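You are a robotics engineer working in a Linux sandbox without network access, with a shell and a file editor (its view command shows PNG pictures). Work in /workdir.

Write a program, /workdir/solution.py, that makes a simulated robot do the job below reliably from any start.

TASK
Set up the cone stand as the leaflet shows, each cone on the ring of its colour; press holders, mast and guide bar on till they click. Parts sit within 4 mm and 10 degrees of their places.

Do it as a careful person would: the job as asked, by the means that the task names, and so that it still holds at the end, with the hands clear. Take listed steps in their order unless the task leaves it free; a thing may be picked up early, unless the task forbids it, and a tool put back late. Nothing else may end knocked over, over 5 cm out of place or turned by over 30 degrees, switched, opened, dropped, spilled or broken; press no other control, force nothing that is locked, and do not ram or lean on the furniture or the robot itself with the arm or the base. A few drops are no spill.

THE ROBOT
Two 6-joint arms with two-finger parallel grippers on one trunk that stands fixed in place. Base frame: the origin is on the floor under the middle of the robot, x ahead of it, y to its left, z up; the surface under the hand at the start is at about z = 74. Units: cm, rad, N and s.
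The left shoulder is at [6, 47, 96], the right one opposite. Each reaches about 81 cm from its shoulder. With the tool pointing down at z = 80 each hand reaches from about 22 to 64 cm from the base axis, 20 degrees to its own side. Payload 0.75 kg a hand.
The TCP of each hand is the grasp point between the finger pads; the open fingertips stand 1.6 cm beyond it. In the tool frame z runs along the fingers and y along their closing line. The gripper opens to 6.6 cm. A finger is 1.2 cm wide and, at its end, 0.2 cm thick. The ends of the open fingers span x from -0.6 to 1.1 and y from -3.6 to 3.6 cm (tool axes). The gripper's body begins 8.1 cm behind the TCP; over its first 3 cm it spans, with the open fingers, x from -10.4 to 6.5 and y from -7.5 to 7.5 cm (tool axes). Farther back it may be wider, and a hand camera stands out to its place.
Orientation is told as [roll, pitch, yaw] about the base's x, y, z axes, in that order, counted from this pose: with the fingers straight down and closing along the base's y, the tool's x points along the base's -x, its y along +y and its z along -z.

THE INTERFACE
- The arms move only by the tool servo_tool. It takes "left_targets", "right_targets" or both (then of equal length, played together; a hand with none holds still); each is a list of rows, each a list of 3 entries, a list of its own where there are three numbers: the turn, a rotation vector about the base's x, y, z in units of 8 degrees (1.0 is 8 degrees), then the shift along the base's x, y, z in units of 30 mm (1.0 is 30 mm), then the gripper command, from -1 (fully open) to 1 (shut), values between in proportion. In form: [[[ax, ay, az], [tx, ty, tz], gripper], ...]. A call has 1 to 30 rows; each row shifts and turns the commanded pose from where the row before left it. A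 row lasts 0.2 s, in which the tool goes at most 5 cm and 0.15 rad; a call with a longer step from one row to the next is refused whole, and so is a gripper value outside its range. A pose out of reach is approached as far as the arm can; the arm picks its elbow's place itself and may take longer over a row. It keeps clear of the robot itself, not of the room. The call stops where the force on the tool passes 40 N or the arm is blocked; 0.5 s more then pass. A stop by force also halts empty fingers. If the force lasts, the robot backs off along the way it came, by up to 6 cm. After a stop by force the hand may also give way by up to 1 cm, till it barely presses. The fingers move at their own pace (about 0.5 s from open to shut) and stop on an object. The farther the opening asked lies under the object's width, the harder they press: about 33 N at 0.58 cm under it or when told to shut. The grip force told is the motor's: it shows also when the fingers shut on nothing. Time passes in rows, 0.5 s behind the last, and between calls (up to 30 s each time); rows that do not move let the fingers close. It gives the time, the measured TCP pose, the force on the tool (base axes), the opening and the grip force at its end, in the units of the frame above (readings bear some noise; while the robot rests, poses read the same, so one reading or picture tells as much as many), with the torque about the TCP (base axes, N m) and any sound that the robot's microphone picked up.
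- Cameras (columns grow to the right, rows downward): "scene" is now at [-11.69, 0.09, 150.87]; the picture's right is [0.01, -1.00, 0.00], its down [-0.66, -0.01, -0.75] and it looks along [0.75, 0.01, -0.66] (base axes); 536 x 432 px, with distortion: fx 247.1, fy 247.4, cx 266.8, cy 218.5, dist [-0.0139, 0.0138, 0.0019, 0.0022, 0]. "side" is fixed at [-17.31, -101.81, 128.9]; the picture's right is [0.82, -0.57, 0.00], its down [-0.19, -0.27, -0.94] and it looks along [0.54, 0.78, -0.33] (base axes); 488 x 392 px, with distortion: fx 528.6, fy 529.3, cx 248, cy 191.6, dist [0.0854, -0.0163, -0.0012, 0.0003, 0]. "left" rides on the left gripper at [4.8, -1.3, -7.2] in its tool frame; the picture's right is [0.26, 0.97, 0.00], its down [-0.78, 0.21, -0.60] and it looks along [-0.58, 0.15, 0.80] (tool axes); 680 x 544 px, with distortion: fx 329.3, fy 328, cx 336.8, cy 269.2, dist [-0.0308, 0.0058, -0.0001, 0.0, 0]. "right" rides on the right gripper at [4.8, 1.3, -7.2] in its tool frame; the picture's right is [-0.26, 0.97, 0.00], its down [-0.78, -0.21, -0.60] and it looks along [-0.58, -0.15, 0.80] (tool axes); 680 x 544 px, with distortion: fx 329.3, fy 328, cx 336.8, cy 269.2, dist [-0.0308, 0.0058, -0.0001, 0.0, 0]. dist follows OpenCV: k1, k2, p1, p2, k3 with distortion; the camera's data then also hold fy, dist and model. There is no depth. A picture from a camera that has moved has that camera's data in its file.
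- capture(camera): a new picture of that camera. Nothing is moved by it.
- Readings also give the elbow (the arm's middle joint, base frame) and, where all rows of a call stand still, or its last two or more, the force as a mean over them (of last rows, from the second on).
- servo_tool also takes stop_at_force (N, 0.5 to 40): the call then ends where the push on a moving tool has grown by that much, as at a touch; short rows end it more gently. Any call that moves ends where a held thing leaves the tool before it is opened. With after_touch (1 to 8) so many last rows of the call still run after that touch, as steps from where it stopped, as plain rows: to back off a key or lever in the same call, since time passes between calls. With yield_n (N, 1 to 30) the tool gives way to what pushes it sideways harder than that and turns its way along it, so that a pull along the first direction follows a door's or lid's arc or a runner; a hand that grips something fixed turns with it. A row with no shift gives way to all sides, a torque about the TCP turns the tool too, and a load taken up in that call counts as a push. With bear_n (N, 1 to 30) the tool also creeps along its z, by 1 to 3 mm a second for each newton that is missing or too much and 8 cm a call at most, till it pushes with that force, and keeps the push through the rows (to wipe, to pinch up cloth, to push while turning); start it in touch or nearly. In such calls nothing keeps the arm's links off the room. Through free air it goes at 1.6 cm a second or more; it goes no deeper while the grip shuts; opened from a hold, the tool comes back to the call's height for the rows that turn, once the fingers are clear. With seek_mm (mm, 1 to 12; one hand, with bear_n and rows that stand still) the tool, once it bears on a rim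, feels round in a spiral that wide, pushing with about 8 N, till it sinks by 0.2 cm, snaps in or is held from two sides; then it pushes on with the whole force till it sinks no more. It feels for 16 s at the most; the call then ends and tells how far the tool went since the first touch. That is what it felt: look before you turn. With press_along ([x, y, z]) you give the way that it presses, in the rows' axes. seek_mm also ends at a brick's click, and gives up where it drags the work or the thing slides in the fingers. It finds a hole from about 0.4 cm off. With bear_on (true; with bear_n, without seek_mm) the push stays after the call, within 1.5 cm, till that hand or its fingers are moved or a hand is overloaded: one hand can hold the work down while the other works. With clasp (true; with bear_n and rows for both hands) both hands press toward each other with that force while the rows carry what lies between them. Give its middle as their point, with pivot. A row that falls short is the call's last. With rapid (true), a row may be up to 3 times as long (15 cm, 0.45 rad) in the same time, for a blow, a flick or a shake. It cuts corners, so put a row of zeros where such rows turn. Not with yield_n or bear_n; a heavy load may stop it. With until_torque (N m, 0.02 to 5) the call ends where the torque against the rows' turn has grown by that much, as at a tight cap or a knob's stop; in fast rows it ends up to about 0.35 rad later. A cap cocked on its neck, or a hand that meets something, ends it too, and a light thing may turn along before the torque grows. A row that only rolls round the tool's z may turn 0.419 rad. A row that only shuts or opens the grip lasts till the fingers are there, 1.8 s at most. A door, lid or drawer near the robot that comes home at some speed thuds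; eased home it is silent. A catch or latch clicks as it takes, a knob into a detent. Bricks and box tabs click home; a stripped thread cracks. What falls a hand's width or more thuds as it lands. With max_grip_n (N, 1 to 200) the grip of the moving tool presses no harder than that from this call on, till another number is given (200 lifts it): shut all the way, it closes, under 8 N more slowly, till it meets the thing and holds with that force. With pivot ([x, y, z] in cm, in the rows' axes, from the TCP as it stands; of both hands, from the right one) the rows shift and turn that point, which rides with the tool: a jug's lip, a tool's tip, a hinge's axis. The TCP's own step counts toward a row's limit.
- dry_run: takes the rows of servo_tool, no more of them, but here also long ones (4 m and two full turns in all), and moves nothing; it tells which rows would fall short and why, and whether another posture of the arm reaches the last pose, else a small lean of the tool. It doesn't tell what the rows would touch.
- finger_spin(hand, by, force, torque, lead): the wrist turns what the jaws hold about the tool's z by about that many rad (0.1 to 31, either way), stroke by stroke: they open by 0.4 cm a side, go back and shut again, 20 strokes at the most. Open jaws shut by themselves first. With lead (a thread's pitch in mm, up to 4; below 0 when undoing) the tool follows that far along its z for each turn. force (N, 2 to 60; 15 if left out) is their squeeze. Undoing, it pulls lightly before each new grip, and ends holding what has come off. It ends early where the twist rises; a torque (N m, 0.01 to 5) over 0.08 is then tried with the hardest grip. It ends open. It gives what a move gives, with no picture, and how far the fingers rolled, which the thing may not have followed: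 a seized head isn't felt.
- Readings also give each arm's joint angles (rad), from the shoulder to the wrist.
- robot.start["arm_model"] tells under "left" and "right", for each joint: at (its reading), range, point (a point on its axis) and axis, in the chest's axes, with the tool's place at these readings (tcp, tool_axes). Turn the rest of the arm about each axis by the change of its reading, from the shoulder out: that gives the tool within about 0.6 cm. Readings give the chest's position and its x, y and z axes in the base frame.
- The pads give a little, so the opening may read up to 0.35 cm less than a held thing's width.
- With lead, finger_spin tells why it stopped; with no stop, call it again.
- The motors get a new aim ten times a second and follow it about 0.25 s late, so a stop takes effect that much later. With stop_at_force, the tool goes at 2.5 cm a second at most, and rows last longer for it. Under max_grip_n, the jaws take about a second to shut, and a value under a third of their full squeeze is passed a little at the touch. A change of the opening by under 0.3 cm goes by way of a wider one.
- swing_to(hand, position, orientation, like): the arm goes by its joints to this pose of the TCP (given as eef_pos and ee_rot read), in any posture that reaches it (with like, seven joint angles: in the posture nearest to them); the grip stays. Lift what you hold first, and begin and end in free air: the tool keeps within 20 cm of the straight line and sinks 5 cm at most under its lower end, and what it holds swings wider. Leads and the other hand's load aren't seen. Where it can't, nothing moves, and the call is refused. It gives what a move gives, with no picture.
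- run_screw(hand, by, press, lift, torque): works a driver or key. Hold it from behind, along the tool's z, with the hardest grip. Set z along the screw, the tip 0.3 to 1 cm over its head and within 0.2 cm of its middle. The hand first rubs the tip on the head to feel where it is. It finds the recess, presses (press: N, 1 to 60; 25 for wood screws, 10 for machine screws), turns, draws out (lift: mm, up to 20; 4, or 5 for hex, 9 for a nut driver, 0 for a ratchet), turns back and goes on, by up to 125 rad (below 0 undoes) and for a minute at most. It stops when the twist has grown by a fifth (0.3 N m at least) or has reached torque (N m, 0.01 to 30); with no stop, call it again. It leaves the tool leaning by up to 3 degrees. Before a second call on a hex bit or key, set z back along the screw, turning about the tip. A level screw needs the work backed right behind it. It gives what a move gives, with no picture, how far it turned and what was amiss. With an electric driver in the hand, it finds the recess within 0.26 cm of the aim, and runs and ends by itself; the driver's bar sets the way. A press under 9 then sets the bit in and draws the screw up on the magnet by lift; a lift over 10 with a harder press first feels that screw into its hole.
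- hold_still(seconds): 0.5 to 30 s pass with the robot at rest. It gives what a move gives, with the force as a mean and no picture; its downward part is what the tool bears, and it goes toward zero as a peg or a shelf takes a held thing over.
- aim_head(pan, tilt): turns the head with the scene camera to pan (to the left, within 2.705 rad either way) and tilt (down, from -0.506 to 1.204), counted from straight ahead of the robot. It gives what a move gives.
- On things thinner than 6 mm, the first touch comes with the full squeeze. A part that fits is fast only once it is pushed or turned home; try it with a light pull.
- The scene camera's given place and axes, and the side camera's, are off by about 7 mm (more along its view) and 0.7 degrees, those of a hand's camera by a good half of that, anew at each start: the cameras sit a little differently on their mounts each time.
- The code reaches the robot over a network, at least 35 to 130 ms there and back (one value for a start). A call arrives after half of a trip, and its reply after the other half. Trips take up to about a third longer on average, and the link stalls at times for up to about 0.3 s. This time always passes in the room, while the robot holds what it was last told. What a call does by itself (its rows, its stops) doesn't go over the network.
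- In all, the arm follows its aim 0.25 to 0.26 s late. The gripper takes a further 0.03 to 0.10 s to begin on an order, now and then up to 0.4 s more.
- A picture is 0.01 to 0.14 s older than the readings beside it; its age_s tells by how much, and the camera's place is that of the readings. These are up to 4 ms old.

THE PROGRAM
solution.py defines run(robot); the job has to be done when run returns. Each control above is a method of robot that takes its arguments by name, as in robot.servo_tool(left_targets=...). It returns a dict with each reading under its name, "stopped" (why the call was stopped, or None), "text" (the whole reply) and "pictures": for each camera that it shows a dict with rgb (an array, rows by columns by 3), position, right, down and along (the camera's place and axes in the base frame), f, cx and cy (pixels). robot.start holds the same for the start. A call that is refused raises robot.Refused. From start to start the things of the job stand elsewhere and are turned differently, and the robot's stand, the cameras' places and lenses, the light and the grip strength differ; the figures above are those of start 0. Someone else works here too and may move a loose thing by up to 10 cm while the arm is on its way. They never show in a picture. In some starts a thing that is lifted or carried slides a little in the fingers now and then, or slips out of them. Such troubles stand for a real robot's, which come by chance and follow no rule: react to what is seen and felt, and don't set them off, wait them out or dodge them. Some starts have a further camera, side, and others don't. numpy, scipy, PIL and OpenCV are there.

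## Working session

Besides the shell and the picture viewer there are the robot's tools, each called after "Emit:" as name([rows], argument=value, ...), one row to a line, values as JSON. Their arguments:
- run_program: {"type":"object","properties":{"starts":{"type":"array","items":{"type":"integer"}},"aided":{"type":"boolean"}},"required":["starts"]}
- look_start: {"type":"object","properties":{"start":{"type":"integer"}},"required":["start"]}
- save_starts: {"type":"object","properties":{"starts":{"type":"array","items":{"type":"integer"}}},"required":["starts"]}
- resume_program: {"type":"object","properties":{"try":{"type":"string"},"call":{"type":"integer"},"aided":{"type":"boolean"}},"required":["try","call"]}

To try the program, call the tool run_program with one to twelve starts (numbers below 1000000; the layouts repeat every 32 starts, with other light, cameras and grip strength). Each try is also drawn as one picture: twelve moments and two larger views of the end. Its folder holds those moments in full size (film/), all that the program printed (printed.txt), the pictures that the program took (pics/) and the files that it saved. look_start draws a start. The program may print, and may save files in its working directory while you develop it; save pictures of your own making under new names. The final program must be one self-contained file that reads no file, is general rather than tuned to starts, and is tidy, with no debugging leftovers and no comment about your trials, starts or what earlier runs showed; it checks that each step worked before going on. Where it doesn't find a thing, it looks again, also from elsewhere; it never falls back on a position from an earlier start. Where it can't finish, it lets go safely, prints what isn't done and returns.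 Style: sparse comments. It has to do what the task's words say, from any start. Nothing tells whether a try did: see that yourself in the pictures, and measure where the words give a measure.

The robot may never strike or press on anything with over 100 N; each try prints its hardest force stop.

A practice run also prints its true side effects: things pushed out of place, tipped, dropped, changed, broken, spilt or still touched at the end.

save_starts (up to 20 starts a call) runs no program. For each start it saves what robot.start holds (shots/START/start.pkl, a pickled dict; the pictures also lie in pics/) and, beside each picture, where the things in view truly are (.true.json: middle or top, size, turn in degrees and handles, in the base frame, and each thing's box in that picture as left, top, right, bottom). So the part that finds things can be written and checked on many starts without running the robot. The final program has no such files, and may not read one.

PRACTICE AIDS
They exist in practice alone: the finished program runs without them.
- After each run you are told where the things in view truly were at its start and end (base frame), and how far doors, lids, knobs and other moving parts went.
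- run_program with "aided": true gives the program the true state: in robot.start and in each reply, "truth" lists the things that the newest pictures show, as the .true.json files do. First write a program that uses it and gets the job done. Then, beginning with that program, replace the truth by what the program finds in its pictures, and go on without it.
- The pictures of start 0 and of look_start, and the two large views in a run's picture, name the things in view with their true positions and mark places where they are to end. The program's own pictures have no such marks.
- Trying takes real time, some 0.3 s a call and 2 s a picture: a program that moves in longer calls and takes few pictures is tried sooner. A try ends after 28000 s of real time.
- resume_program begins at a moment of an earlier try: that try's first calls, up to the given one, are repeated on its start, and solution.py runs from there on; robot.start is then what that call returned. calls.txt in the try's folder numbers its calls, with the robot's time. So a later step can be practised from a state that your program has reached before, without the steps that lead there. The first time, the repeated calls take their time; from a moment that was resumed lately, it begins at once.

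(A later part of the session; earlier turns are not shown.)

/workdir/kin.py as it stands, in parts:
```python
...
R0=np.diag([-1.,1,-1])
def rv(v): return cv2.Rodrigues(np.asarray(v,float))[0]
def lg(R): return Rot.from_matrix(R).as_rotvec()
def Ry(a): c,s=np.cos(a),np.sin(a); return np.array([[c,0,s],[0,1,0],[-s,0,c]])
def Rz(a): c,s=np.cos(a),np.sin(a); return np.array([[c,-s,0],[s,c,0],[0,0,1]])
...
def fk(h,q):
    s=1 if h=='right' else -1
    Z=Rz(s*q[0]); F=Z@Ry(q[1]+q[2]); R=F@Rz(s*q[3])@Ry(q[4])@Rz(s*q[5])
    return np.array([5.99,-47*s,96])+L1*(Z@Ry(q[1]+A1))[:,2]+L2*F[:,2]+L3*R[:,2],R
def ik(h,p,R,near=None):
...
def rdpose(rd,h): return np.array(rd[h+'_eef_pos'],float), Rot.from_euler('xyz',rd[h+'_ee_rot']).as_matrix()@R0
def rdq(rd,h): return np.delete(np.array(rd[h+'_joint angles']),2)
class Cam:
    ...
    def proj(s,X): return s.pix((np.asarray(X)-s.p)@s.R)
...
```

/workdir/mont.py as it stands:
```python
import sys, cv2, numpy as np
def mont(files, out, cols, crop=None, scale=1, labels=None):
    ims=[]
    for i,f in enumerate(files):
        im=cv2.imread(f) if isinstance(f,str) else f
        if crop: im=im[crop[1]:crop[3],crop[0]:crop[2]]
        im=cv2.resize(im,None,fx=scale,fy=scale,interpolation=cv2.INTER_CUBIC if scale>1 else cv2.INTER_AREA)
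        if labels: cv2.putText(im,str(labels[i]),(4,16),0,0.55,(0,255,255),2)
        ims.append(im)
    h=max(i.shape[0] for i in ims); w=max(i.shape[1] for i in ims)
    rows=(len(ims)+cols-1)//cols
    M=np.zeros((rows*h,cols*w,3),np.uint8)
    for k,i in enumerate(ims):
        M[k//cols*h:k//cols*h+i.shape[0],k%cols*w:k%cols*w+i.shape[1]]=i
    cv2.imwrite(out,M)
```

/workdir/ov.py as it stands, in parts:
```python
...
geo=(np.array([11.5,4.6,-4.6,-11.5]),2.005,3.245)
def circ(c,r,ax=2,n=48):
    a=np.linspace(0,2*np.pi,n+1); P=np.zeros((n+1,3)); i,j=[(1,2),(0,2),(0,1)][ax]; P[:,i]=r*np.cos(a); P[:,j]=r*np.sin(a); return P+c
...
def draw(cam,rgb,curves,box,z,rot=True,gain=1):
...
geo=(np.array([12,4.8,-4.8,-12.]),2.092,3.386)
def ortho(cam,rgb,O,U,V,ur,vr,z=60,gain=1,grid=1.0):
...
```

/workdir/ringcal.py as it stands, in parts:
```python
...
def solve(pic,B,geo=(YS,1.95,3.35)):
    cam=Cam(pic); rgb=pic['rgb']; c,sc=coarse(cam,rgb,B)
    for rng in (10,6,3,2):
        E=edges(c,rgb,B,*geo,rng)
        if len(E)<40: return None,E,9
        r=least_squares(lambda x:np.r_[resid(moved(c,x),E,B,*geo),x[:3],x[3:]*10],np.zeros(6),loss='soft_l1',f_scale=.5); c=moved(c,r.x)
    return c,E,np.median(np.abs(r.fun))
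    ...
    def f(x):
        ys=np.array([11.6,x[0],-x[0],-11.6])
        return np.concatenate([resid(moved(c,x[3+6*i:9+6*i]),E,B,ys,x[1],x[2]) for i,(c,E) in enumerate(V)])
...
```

View /workdir/v/a.png

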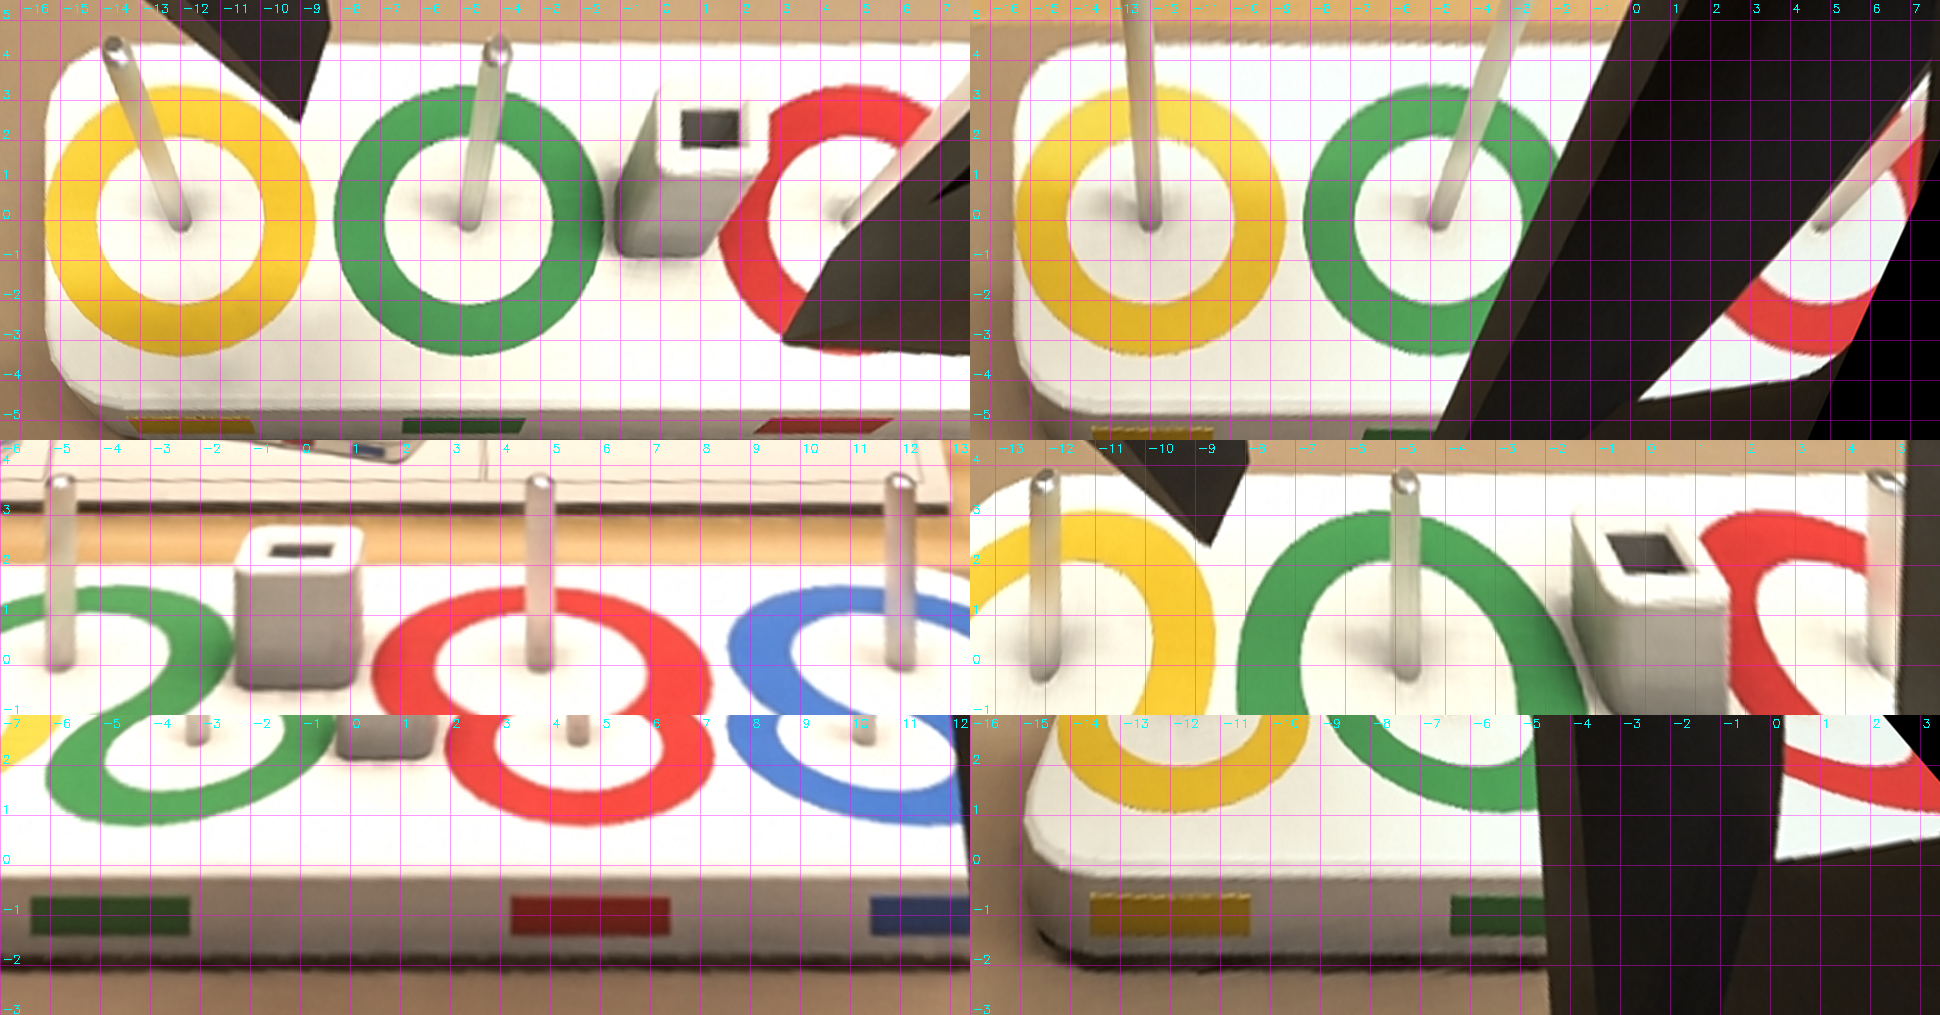

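```bash
cd /workdir
python3 - <<'E'
from ov import *
from mont import mont
L=pickle.load(open('runs/004_start0/log.pkl','rb')); B=np.array([58,.5,77.5]); ims=[]
C={i:(solve(L[i]['pic'],B,geo)[0],L[i]['pic']['rgb']) for i in (3,4,5,6,12,13,14)}
M=np.array([47.5,.5,76.6]); G=np.array([41.7,.5,77.0])
a=[ortho(*C[6],M,[0,-1,0],[1,0,0],(-13.5,-5.5),(-1.5,1.5),80,1.6),ortho(*C[5],M,[0,-1,0],[1,0,0],(-13.5,-5.5),(-1.5,1.5),80,1.6),ortho(*C[3],M,[0,-1,0],[1,0,0],(-13.5,-5.5),(-1.5,1.5),80,1.6)]
b=[ortho(*C[13],M,[0,-1,0],[1,0,0],(5.5,13.5),(-1.5,1.5),80,1.2),ortho(*C[4],M,[0,-1,0],[1,0,0],(5.5,13.5),(-1.5,1.5),80,1.2),ortho(*C[12],M,[0,-1,0],[1,0,0],(5.5,13.5),(-1.5,1.5),80,1.2)]
c=[ortho(*C[i],G,[0,-1,0],[1,0,0],r,(-2,1.5),60,1.6) for i,r in ((6,(-14,2)),(14,(-2,14)),(5,(-14,2)),(13,(-2,14)))]
cv2.imwrite('v/a.png',np.vstack([np.hstack(a)[:,:1920],np.hstack(b)[:,:1920],np.hstack(c[:2])[:,:1920],np.hstack(c[2:])[:,:1920]]))
for i in C: print(i,C[i][0].p)
E
```

```text
3 [43.91 13.65 99.17]
4 [44.99  7.57 92.55]
5 [39.94 12.14 94.59]
6 [40.99 11.44 89.28]
12 [ 36.84 -12.13 101.65]
13 [ 40.72 -12.18  88.78]
14 [35.82 -3.13 89.55]
```

View /workdir/v/a.png

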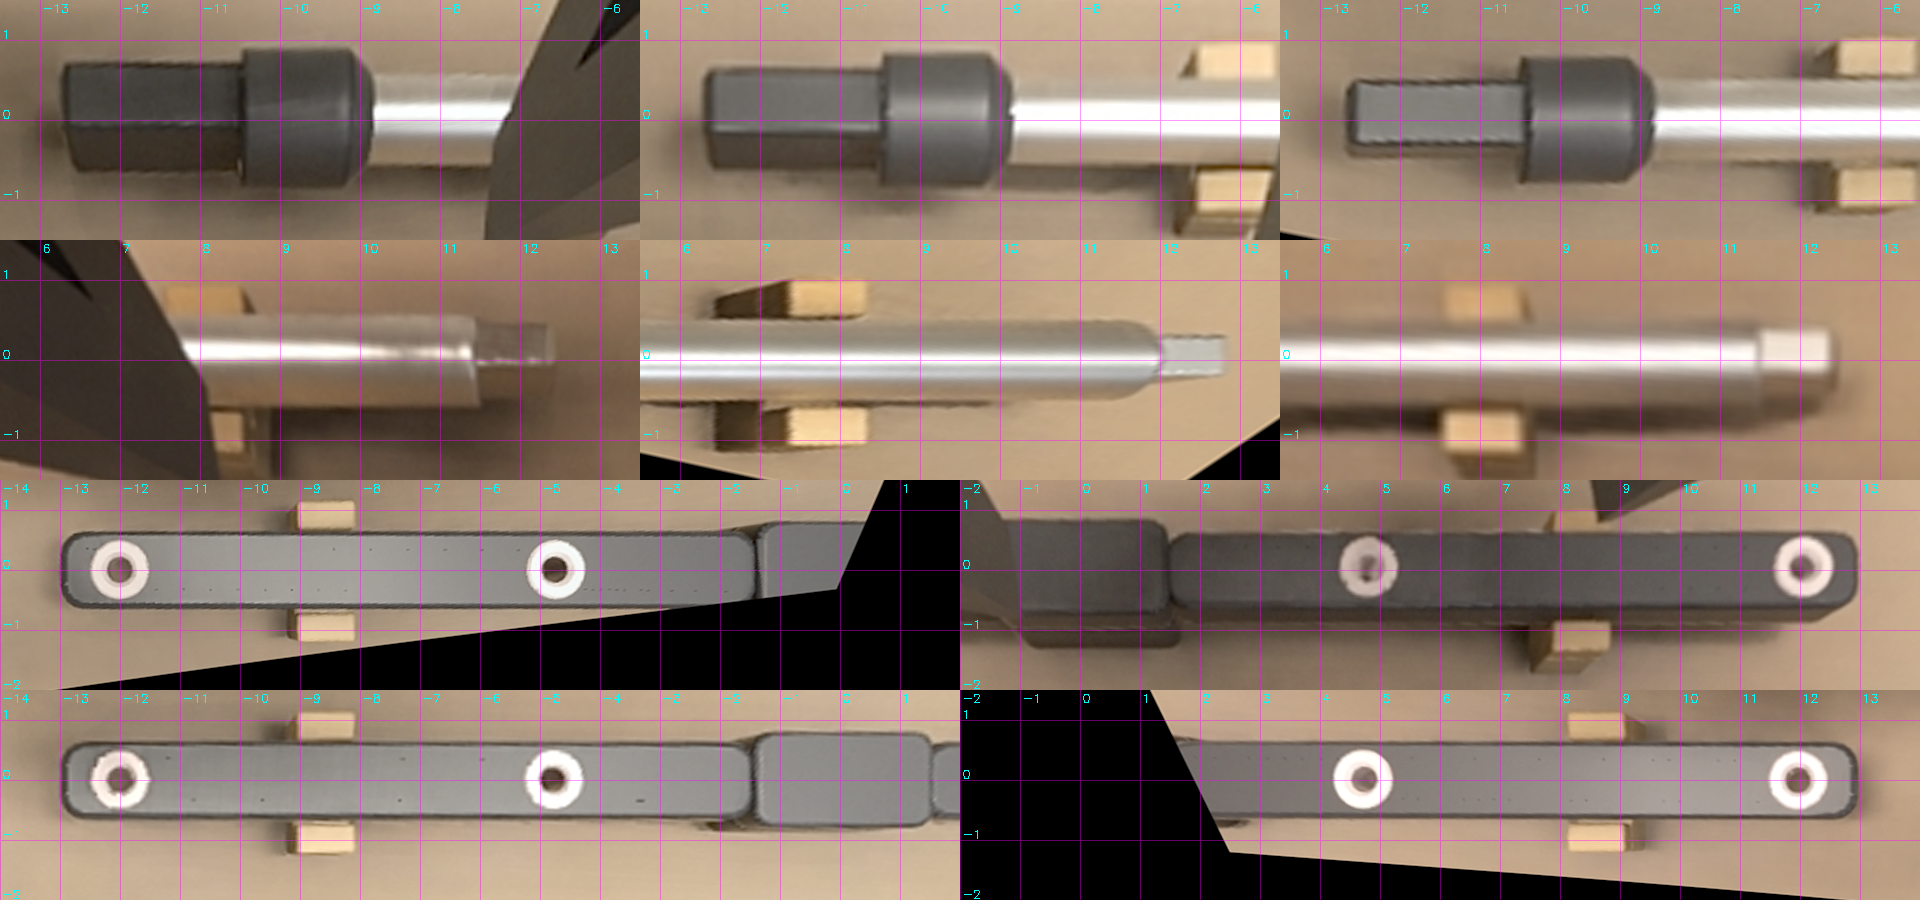

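```bash
cd /workdir
cat > base1.py <<'E'
import pickle, time
def ori(az,tilt,roll=0):
    a,t,r=np.radians([az,tilt,roll])
    return Rz(a)@Ry(-t)@R0@Rz(r)
class Bot:
    def __init__(s,robot):
        s.r=robot; s.last=robot.start; s.g={'left':-1,'right':-1}
        s.cmd={h:rdpose(s.last,h) for h in s.g}; s.log=[]
    def play(s,h,poses,hold=0,**kw):
        rows=[]; p0,Rc=s.cmd[h]
        for p,R in poses+[poses[-1]]*hold:
            rows.append([list(lg(R@Rc.T)/np.radians(8)),list((p-p0)/3),s.g[h]]); p0,Rc=p,R
        for i in range(0,len(rows),30):
            s.last=s.r.servo_tool(**{h+'_targets':rows[i:i+30]},**kw)
            for k in s.last:
                if 'reach' in k: print('!!',k,s.last[k])
        s.cmd[h]=(p0,Rc); pm,Rm=rdpose(s.last,h)
        print(h,'t',s.last['clock'],'cmd',p0,'err',pm-p0,np.degrees(lg(Rm@Rc.T)),'q',np.degrees(rdq(s.last,h)).round(),'F',s.last[h+'_contact_force'],'gap',s.last[h+'_finger_gap'],s.last['stopped'])
    def move(s,h,p=None,R=None,g=None,step=3.0,hold=0,**kw):
        p0,Rc=s.cmd[h]
        p=p0 if p is None else np.array(p,float); R=Rc if R is None else R
        if g is not None: s.g[h]=g
        w=lg(R@Rc.T); n=int(max(1,np.ceil(np.linalg.norm(p-p0)/step),np.ceil(np.linalg.norm(w)/.13)))
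        s.play(h,[(p0+(p-p0)*t,rv(w*t)@Rc) for t in np.arange(1,n+1)/n],hold,**kw)
    def jmove(s,h,p,R,near=None):
        q0=ik(h,*s.cmd[h],rdq(s.last,h)); q1=ik(h,np.array(p,float),R,q0 if near is None else near)
        n=int(np.ceil(np.abs(q1-q0).sum()/.13))+1
        s.play(h,[fk(h,q0+(q1-q0)*t) for t in np.arange(1,n+1)/n])
    def cap(s,c,tag=''):
        r=s.r.capture(camera=c); 
        s.log.append(dict(tag=tag,cam=c,pic=dict(r['pictures'][c]),rd={k:v for k,v in s.last.items() if k!='pictures'},truth=r.get('truth')))
        return r
    def save(s,n='log.pkl'): pickle.dump(s.log,open(n,'wb'))
E
cat > e3.py <<'E'
def run(robot):
    b=Bot(robot)
    b.move('right',[35,-35,100],ori(0,0))
    b.move('left',[58,6,97],ori(-20,30))
    for g in (-1,-.5,0,.5,1):
        b.move('left',g=g,hold=3); b.cap('left','fing')
    b.move('left',[40,20,100],ori(0,0),g=-1)
    b.move('right',[58,-6,97],ori(20,30))
    for g in (-1,-.5,0,.5,1):
        b.move('right',g=g,hold=3); b.cap('right','fing')
    b.move('right',[40,-25,100],ori(20,0),g=-1)
    b.move('left',[42,10,92],ori(0,0))
    b.move('right',[42,-12,97],ori(90,50))
    b.cap('right','side')
    b.move('left',R=ori(-90,0)); b.cap('right','back')
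    b.move('left',R=ori(-45,0)); b.cap('right','diag')
    b.move('left',R=ori(90,0)); b.cap('right','front')
    b.move('left',R=ori(0,0),g=1); b.cap('right','side')
    b.cap('side')
    print(robot.dry_run(left_targets=[[[0,0,0],[0,-7,1],-1]])['text'])
    b.save()
E
cat kin.py base1.py e3.py > solution.py
```

```text
(no output)
```

Emit:
run_program(starts=[25])

```text
start 25: the program ran to its end; ended at 48 s after 38 calls; force stops 0; side effects: none; picture: runs/006_start25/film.png
truly, at the start (base frame, cm): overlock cone middle [58.0, -21.0, 80.6], turned -90.0 degrees; overlock cone middle [57.0, 29.1, 80.6], turned 65.0 degrees; overlock cone middle [41.0, -18.0, 80.6], turned 60.0 degrees; overlock cone middle [44.0, 37.1, 79.3], turned -170.0 degrees; cone holder middle [33.1, 28.9, 77.4], turned -48.0 degrees; cone holder middle [46.6, 22.0, 77.4], turned -22.0 degrees; cone holder middle [45.0, -34.7, 76.1], turned 150.0 degrees; cone holder middle [33.1, -29.9, 77.4], turned 58.0 degrees; stand mast middle [42.5, 0.6, 76.6], turned -120.0 degrees; guide bar middle [36.7, 0.5, 76.3], turned -90.0 degrees; cone stand board middle [47.5, 0.5, 75.3], turned -90.0 degrees; stand base middle [53.0, 0.5, 78.3], turned -90.0 degrees
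truly, at the end (base frame, cm): overlock cone middle [58.0, -21.0, 80.6], turned -90.0 degrees; overlock cone middle [57.0, 29.1, 80.6], turned 65.0 degrees; overlock cone middle [41.0, -18.0, 80.6], turned 60.0 degrees; overlock cone middle [44.0, 37.1, 79.3], turned -170.0 degrees; cone holder middle [33.1, 28.9, 77.4], turned -48.0 degrees; cone holder middle [46.6, 22.0, 77.4], turned -22.0 degrees; cone holder middle [45.0, -34.7, 76.1], turned 150.0 degrees; cone holder middle [33.1, -29.9, 77.4], turned 58.0 degrees; stand mast middle [42.5, 0.6, 76.6], turned -120.0 degrees; guide bar middle [36.7, 0.5, 76.3], turned -90.0 degrees; cone stand board middle [47.5, 0.5, 75.3], turned -90.0 degrees; stand base middle [53.0, 0.5, 78.3], turned -90.0 degrees; cone stand leaflet middle [78.7, 8.5, 87.3], turned -101.0 degrees
8.  6. 97.] err [-0.07  0.04 -0.66] [-0.19  0.78 -0.37] q [ 41.  51.  32. -10.  69.  22.] F [0.7, -0.5, 1.1] gap 3.31 None
left t 11.0 cmd [58.  6. 97.] err [-0.07  0.04 -0.67] [-0.19  0.78 -0.37] q [ 41.  51.  32. -10.  69.  22.] F [-1.4, 1.5, 0.1] gap 1.7 None
left t 12.8 cmd [58.  6. 97.] err [-0.07  0.04 -0.68] [-0.19  0.78 -0.37] q [ 41.  51.  32. -10.  69.  22.] F [-1.7, 1.2, -0.4] gap 0.03 None
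left t 15.1 cmd [ 40.  20. 100.] err [ 0.21 -0.27 -0.51] [-0.23  0.4  -0.34] q [38. 16. 81.  0. 83. 38.] F [3.0, -2.5, 0.2] gap 6.57 None
right t 18.3 cmd [58. -6. 97.] err [-0.11 -0.09 -0.34] [0.44 0.38 0.02] q [ 41.  50.  33. -11.  69.  23.] F [-6.0, -5.0, -1.0] gap 6.61 None
right t 19.7 cmd [58. -6. 97.] err [ 0.05  0.03 -0.04] [ 0.76 -0.06 -0.  ] q [ 41.  51.  32. -11.  69.  23.] F [-0.7, -1.9, 0.7] gap 6.61 None
right t 21.6 cmd [58. -6. 97.] err [-0.02 -0.07 -0.22] [ 0.26  0.31 -0.09] q [ 41.  51.  32. -11.  69.  23.] F [-3.8, -3.0, 0.3] gap 5.0 None
right t 23.3 cmd [58. -6. 97.] err [-0.03 -0.07 -0.25] [0.16 0.28 0.14] q [ 41.  51.  32. -11.  69.  22.] F [-1.7, -2.0, 0.4] gap 3.31 None
right t 25.0 cmd [58. -6. 97.] err [ 0.   -0.08 -0.28] [0.08 0.37 0.22] q [ 41.  51.  32. -11.  70.  22.] F [-4.7, -3.8, -0.7] gap 1.71 None
right t 26.8 cmd [58. -6. 97.] err [-0.01 -0.12 -0.42] [-0.13  0.36  0.17] q [ 41.  51.  32. -11.  70.  22.] F [-4.9, -5.2, -0.8] gap 0.01 None
right t 29.3 cmd [ 40. -25. 100.] err [ 0.25  0.14 -0.39] [0.13 0.47 0.05] q [33. 10. 89.  0. 81. 12.] F [2.7, 2.4, 1.2] gap 6.57 None
left t 30.9 cmd [42. 10. 92.] err [-0.27  0.29  0.11] [-0.4   0.4  -0.17] q [45. 34. 67.  1. 80. 45.] F [-3.7, 3.3, -0.4] gap 6.57 None
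right t 33.9 cmd [ 42. -12.  97.] err [-0.27 -0.2  -0.2 ] [-0.09  1.03  0.32] q [ 28.  16. 100.  58.  53. -94.] F [-3.9, -1.3, -0.1] gap 6.57 None
left t 37.4 cmd [42. 10. 92.] err [-0.27  0.1   0.04] [0.28 2.01 0.28] q [ 45.  36.  64.   1.  82. -45.] F [-1.0, 3.1, 1.2] gap 6.57 None
left t 39.8 cmd [42. 10. 92.] err [-0.24  0.08 -0.54] [-0.15  1.7  -0.59] q [45. 36. 65.  1. 81. -0.] F [1.9, -0.7, 0.0] gap 6.57 None
left t 44.3 cmd [42. 10. 92.] err [-0.2   0.34 -0.63] [1.89 0.23 0.3 ] q [ 46.  36.  65.  -1.  81. 136.] F [-1.7, 1.2, -1.6] gap 6.57 None
left t 47.7 cmd [42. 10. 92.] err [-0.25  0.11 -0.93] [0.34 0.98 0.4 ] q [46. 36. 66.  1. 80. 46.] F [2.6, -1.8, -0.8] gap 0.0 None
left hand would fall short: row 1 (row 1: the arm is stretched; short by 12.2 cm and 0.0 rad; no clear posture reaches the last pose from here)
```

```bash
cd /workdir; python3 - <<'E'
from ov import *
from mont import mont
L=pickle.load(open('runs/006_start25/log.pkl','rb'))
g=lambda i:cv2.rotate((255*(L[i]['pic']['rgb'][...,::-1]/255.)**.6).astype(np.uint8),cv2.ROTATE_180)
mont([g(i) for i in (0,2,4,10,11,13)],'v/a.png',3,scale=.95)
E
```

```text
(no output)
```

View /workdir/v/a.png

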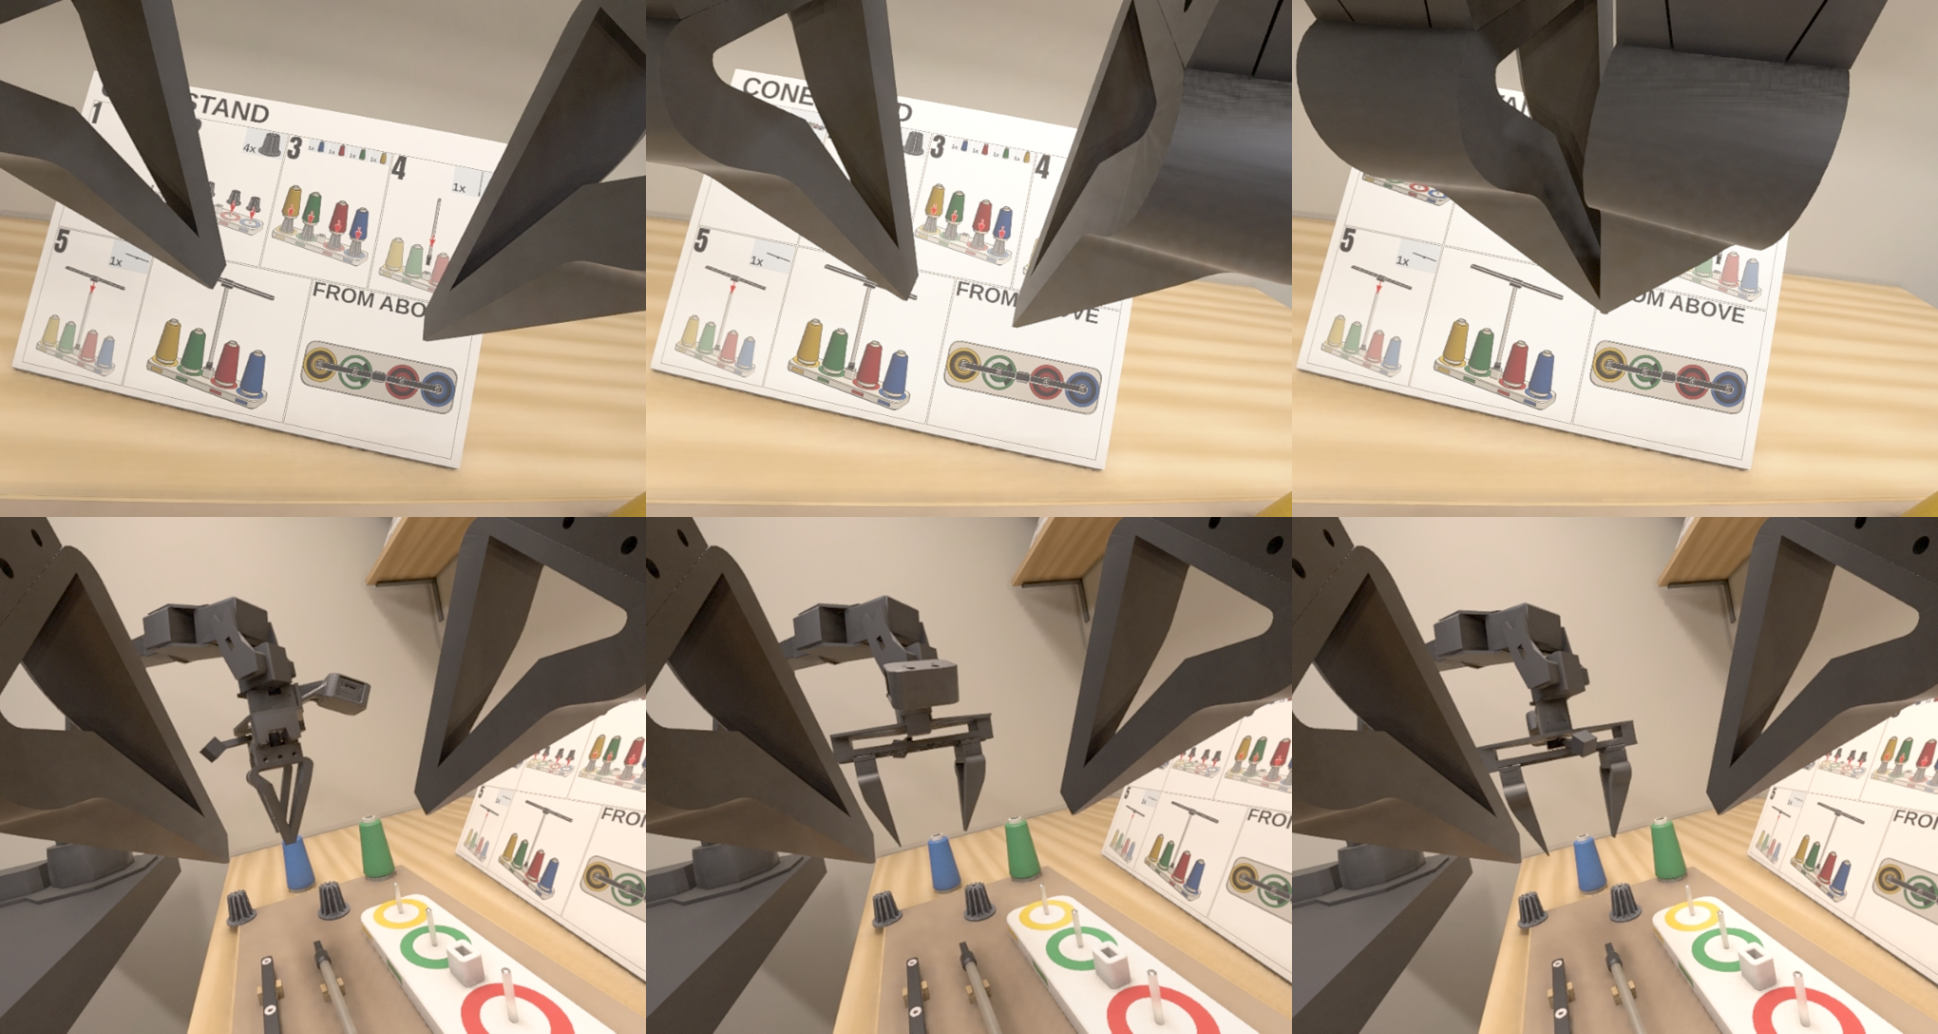

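```bash
cd /workdir; python3 - <<'E'
from ov import *
from mont import mont
L=pickle.load(open('runs/006_start25/log.pkl','rb'))
ims=[]
for i,ax in ((10,0),(11,1)):
    c,E,e=solve(L[i]['pic'],np.array([53,.5,77.5]),geo); p,R=rdpose(L[i]['rd'],'left'); p=p+[.5,-.45,-1.1]
    ims.append(ortho(c,L[i]['pic']['rgb'],p,R[:,ax],-R[:,2],(-12,10),(-4,24),36,1.8,2))
# own camera, rectified on the finger's inner plane
for i in (0,1):
    l=L[i]; c=Cam(l['pic']); p,R=rdpose(l['rd'],'left'); g=l['rd']['left_finger_gap']
    print(g,R.T@(c.p-p))
mont(ims,'v/a.png',2)
g=lambda i:cv2.resize((255*(L[i]['pic']['rgb'][...,::-1]/255.)**.55).astype(np.uint8),None,fx=1.45,fy=1.45,interpolation=cv2.INTER_CUBIC)[230:]
def grid(im):
    for x in range(0,680,50): cv2.line(im,(int(x*1.45),0),(int(x*1.45),8),(255,0,255),1); cv2.putText(im,str(x),(int(x*1.45),20),0,.4,(255,0,255),1)
    return im
mont([grid(g(0)),grid(g(1)),grid(g(2)),grid(g(3))],'v/b.png',2)
E
```

```text
6.6 [ 4.82 -1.39 -7.28]
4.99 [ 4.76 -1.41 -7.28]
```

View /workdir/v/a.png

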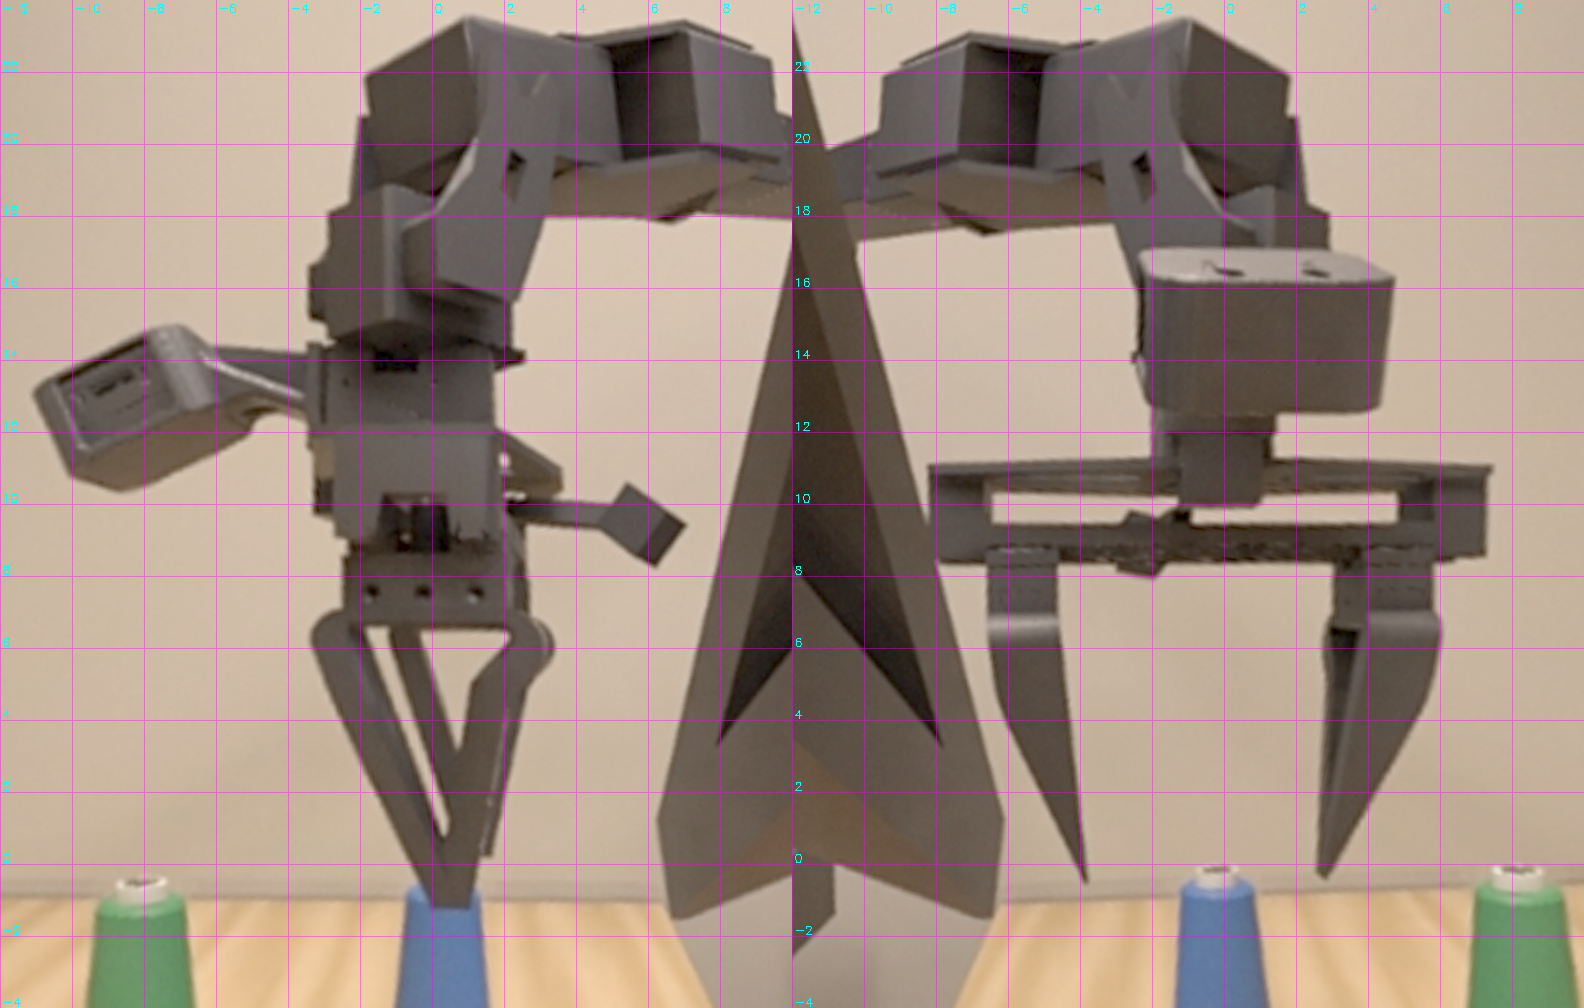

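View /workdir/v/b.png

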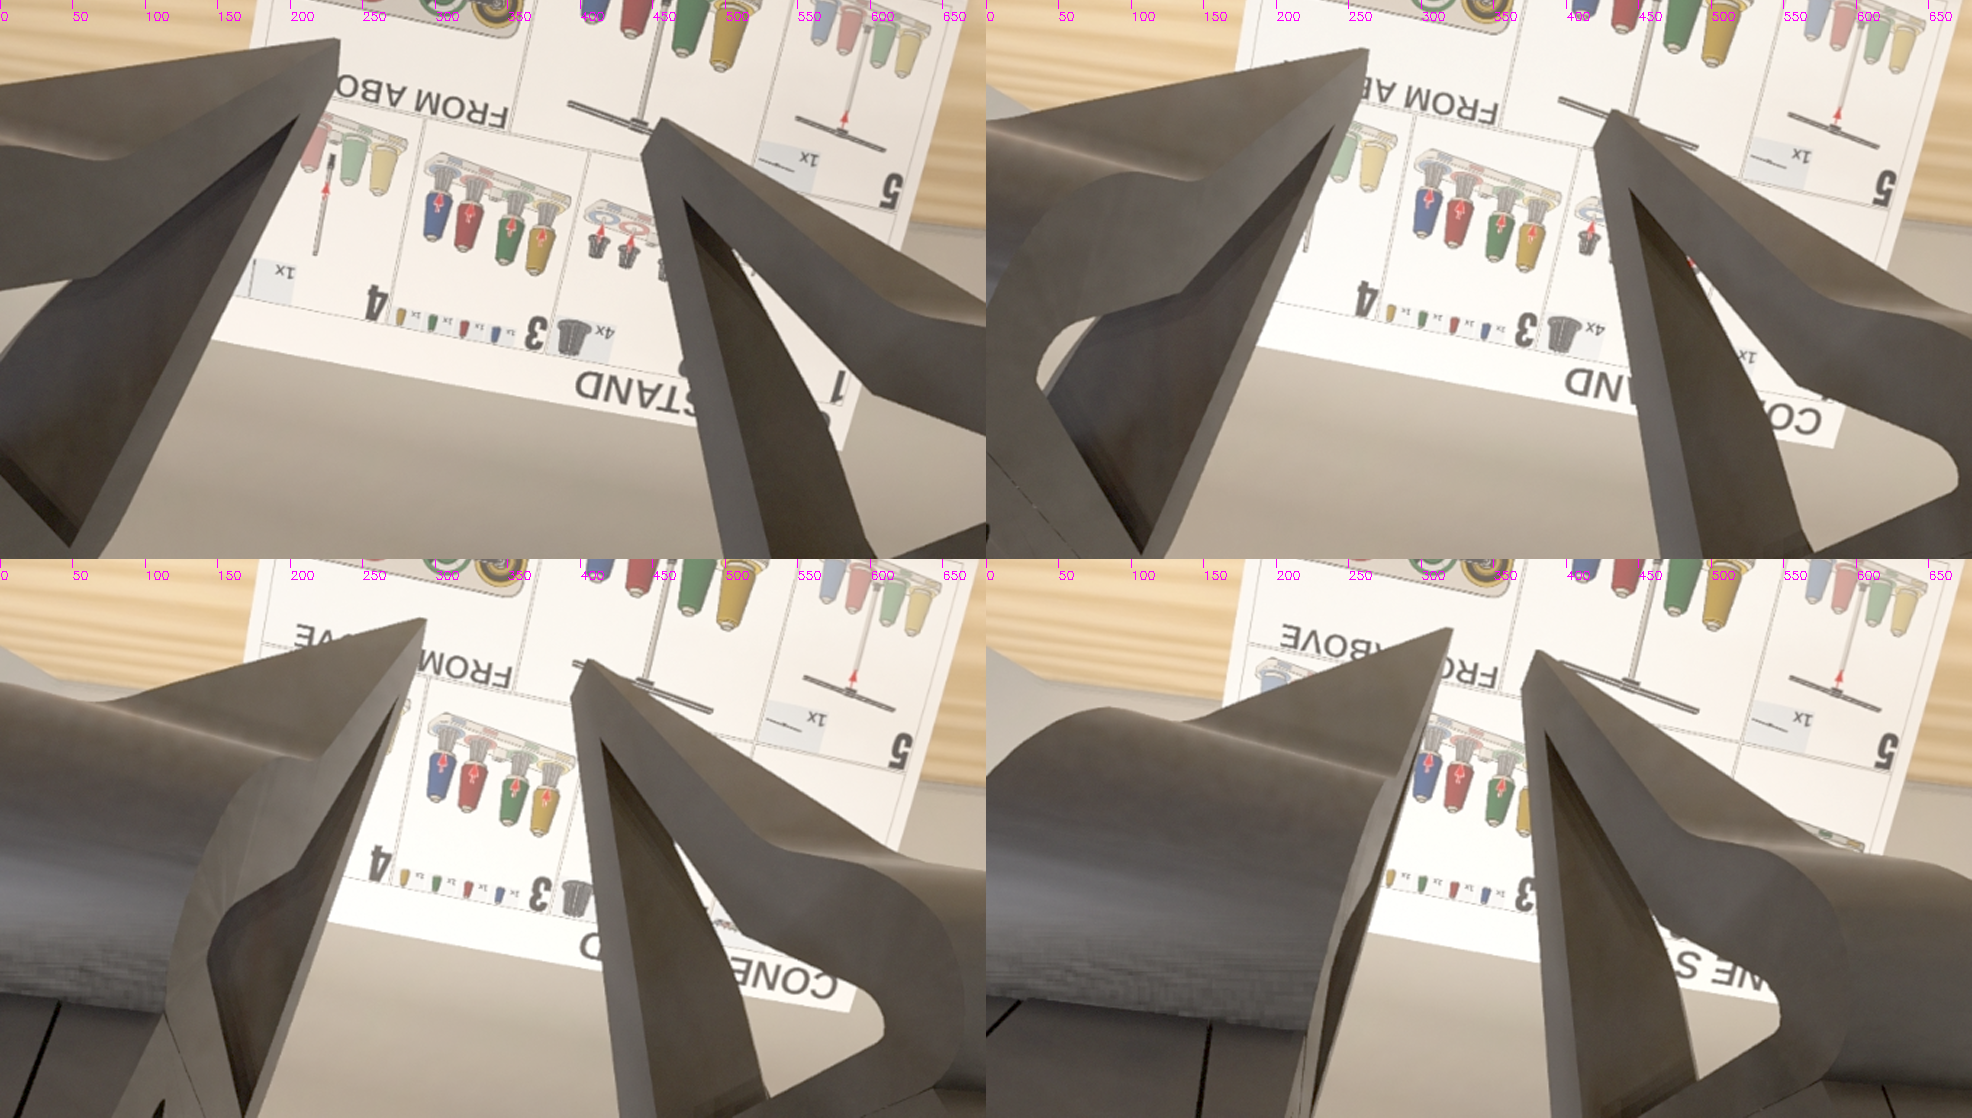

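```bash
cd /workdir
python3 - <<'E'
from ov import *
L=pickle.load(open('runs/006_start25/log.pkl','rb'))
for h in ('left','right'):
    A=[]
    for s in range(32):
        d=pickle.load(open(f'shots/{s}/start.pkl','rb')); p,R=rdpose(d,h); c=Cam(d['pictures'][h]); A.append(np.r_[R.T@(c.p-p),np.degrees(lg(R.T@c.R))])
    print(h,np.mean(A,0).round(3).tolist(),np.std(A,0).round(3))
    if h=='left': Am=np.mean(A,0)
c=Cam(L[0]['pic']); c.p=Am[:3]; c.R=rv(np.radians(Am[3:]))
G=[6.6,4.99,3.31,1.7]
P={'-tipout':[(340,39),(382,49),(426,61),(467,70)],'-tipin':[(338,89),(381,97)],'-notch':[(299,114),(347,125),(398,137)],'-conc':[(130,160),(215,181),(315,203),(408,219)],'-inner':[(99,276),(195,294),(295,312)],'-vbase':[(70,546),(156,553)],
'+tipout':[(665,119),(628,110),(590,101),(552,92)],'+tipin':[(642,152),(608,145),(571,137),(536,129)],'+notch':[(682,196),(644,187),(601,179),(560,171)],'+conc':[(897,308),(835,300),(775,290),(712,278)],'+inner':[(874,394),(814,386),(745,377)]}
for k,v in P.items():
    sg=1 if k[0]=='+' else -1; u=(np.array(v)+[.5,230.5])/1.45-.5
    r=least_squares(lambda x:np.concatenate([c.proj(x+[0,sg*G[i]/2,0])-u[i] for i in range(len(u))]),[0,0,0.])
    print(k,r.x,np.abs(r.fun).max().round(1))
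E
```

```text
left [4.819, -1.276, -7.275, -31.164, -23.969, 72.434] [0.09 0.06 0.1  0.07 0.06 0.07]
right [4.817, 1.281, -7.227, -25.676, -33.354, 100.806] [0.06 0.05 0.08 0.07 0.07 0.07]
-tipout [0.74 0.22 1.22] 0.7
-tipin [-0.01  0.38  0.72] 0.5
-notch [ 0.11  0.04 -0.56] 0.7
-conc [ 1.65 -0.39 -4.03] 4.1
-inner [ 0.89 -0.37 -4.68] 1.4
-vbase [-1.86 -0.5  -5.89] 0.3
+tipout [0.78 0.24 1.07] 0.4
+tipin [-0.22  0.24  1.22] 0.5
+notch [ 0.06  0.47 -0.48] 0.6
+conc [ 1.5   1.24 -3.92] 2.0
+inner [ 0.93  0.87 -4.69] 0.5
```

```bash
cd /workdir; cat > col.py <<'E'
from ov import *
import json
def things(s):
    T={}
    for c in ['scene','left','right','side']:
        for t in json.load(open(f'shots/{s}/pics/000_{c}.true.json'))['things']: T[(t['name'],tuple(t['centre']))]=t
    return list(T.values())
if __name__=='__main__':
  S={}
  for s in range(32):
    d=pickle.load(open(f'shots/{s}/start.pkl','rb')); T=things(s); B=np.array([t['centre'] for t in T if t['name']=='stand base'][0])-[0,0,.8]
    for h in ('left',):
        c,E,e=solve(d['pictures'][h],B,geo); rgb=cv2.GaussianBlur(d['pictures'][h]['rgb'],(0,0),1).astype(float)
        if c is None or e>.4: continue
        p,R=rdpose(d,h)
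        def at(name,X):
            X=np.array(X,float).reshape(-1,3); u=c.proj(X).round().astype(int); ok=(u[:,0]>0)&(u[:,0]<680)&(u[:,1]>0)&(u[:,1]<544)&(((u[:,1]<165))|((abs(u[:,0]-335)<85)))
            if ok.sum()>=2: S.setdefault(name,[]).append(np.median(rgb[u[ok,1],u[ok,0]],0))
        for k,n in enumerate('YGRB'): at('ring'+n,circ(B+[0,geo[0][k],0],2.7))
        at('white',circ(B+[0,12,0],1.5)); at('board',[B+[-7.5,y,-2.2] for y in range(-12,20)]); at('table',[B+[15,y,-3.5] for y in range(24,34)])
        at('tabY',[B+[-4.6,y,-1] for y in (11,12,13)]); at('tabG',[B+[-4.6,y,-1] for y in (4,5,6)]);at('side',[B+[-4.6,y,-1] for y in (7,8,9)])
        for t in T:
            if t['name']=='cone holder': at('holder',circ(np.array(t['centre']),1))
            if t['name']=='guide bar' and t['yaw']==-90: at('bar',[np.array(t['centre'])+[0,y,.7] for y in (-10,-8,-2,0,2,7,9,10)])
        S.setdefault('finger',[]).append(rgb[260,100])
  for k,v in S.items():
    v=np.array(v)+4; f=np.c_[np.log(v[:,0]/v[:,1]),np.log(v[:,2]/v[:,1]),v.max(1)]
    print(k,len(v),'lnR/G',np.percentile(f[:,0],[0,10,50,90,100]),'lnB/G',np.percentile(f[:,1],[0,10,50,90,100]),'max',np.percentile(f[:,2],[0,50,100]).round())
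E
python3 col.py
```

```text
ringY 31 lnR/G [0.06 0.08 0.12 0.22 0.27] lnB/G [-1.2  -1.14 -0.97 -0.82 -0.74] max [205. 257. 259.]
ringG 28 lnR/G [-0.68 -0.65 -0.58 -0.53 -0.49] lnB/G [-0.63 -0.6  -0.53 -0.5  -0.48] max [126. 169. 189.]
white 31 lnR/G [-0.03  0.    0.    0.05  0.09] lnB/G [-0.1  -0.08 -0.03 -0.01 -0.  ] max [208. 259. 259.]
board 31 lnR/G [0.16 0.17 0.22 0.26 0.3 ] lnB/G [-0.35 -0.34 -0.27 -0.24 -0.23] max [133. 180. 212.]
table 28 lnR/G [-0.51 -0.22  0.19  0.24  0.26] lnB/G [-0.48 -0.42 -0.35  0.22  0.42] max [ 91. 213. 257.]
tabY 31 lnR/G [0.15 0.21 0.26 0.3  0.36] lnB/G [-1.04 -0.92 -0.73 -0.57 -0.43] max [111. 141. 163.]
tabG 25 lnR/G [-0.28 -0.22 -0.16 -0.06 -0.01] lnB/G [-0.58 -0.48 -0.41 -0.31 -0.24] max [69. 86. 96.]
side 30 lnR/G [0.02 0.07 0.12 0.15 0.19] lnB/G [-0.21 -0.17 -0.12 -0.07 -0.06] max [113. 144. 174.]
holder 45 lnR/G [-0.03  0.01  0.06  0.13  0.13] lnB/G [-0.13 -0.09 -0.03  0.03  0.04] max [ 21.  59. 112.]
bar 20 lnR/G [-0.01  0.02  0.06  0.13  0.14] lnB/G [-0.14 -0.1  -0.05 -0.01 -0.01] max [ 72.  96. 114.]
finger 31 lnR/G [0.   0.08 0.17 0.22 0.25] lnB/G [-0.34 -0.3  -0.23 -0.13  0.03] max [28. 38. 46.]
ringB 1 lnR/G [-0.39 -0.39 -0.39 -0.39 -0.39] lnB/G [0.47 0.47 0.47 0.47 0.47] max [164. 164. 164.]
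ringR 4 lnR/G [1.03 1.04 1.06 1.09 1.1 ] lnB/G [-0.19 -0.16 -0.08 -0.07 -0.07] max [231. 248. 250.]
```

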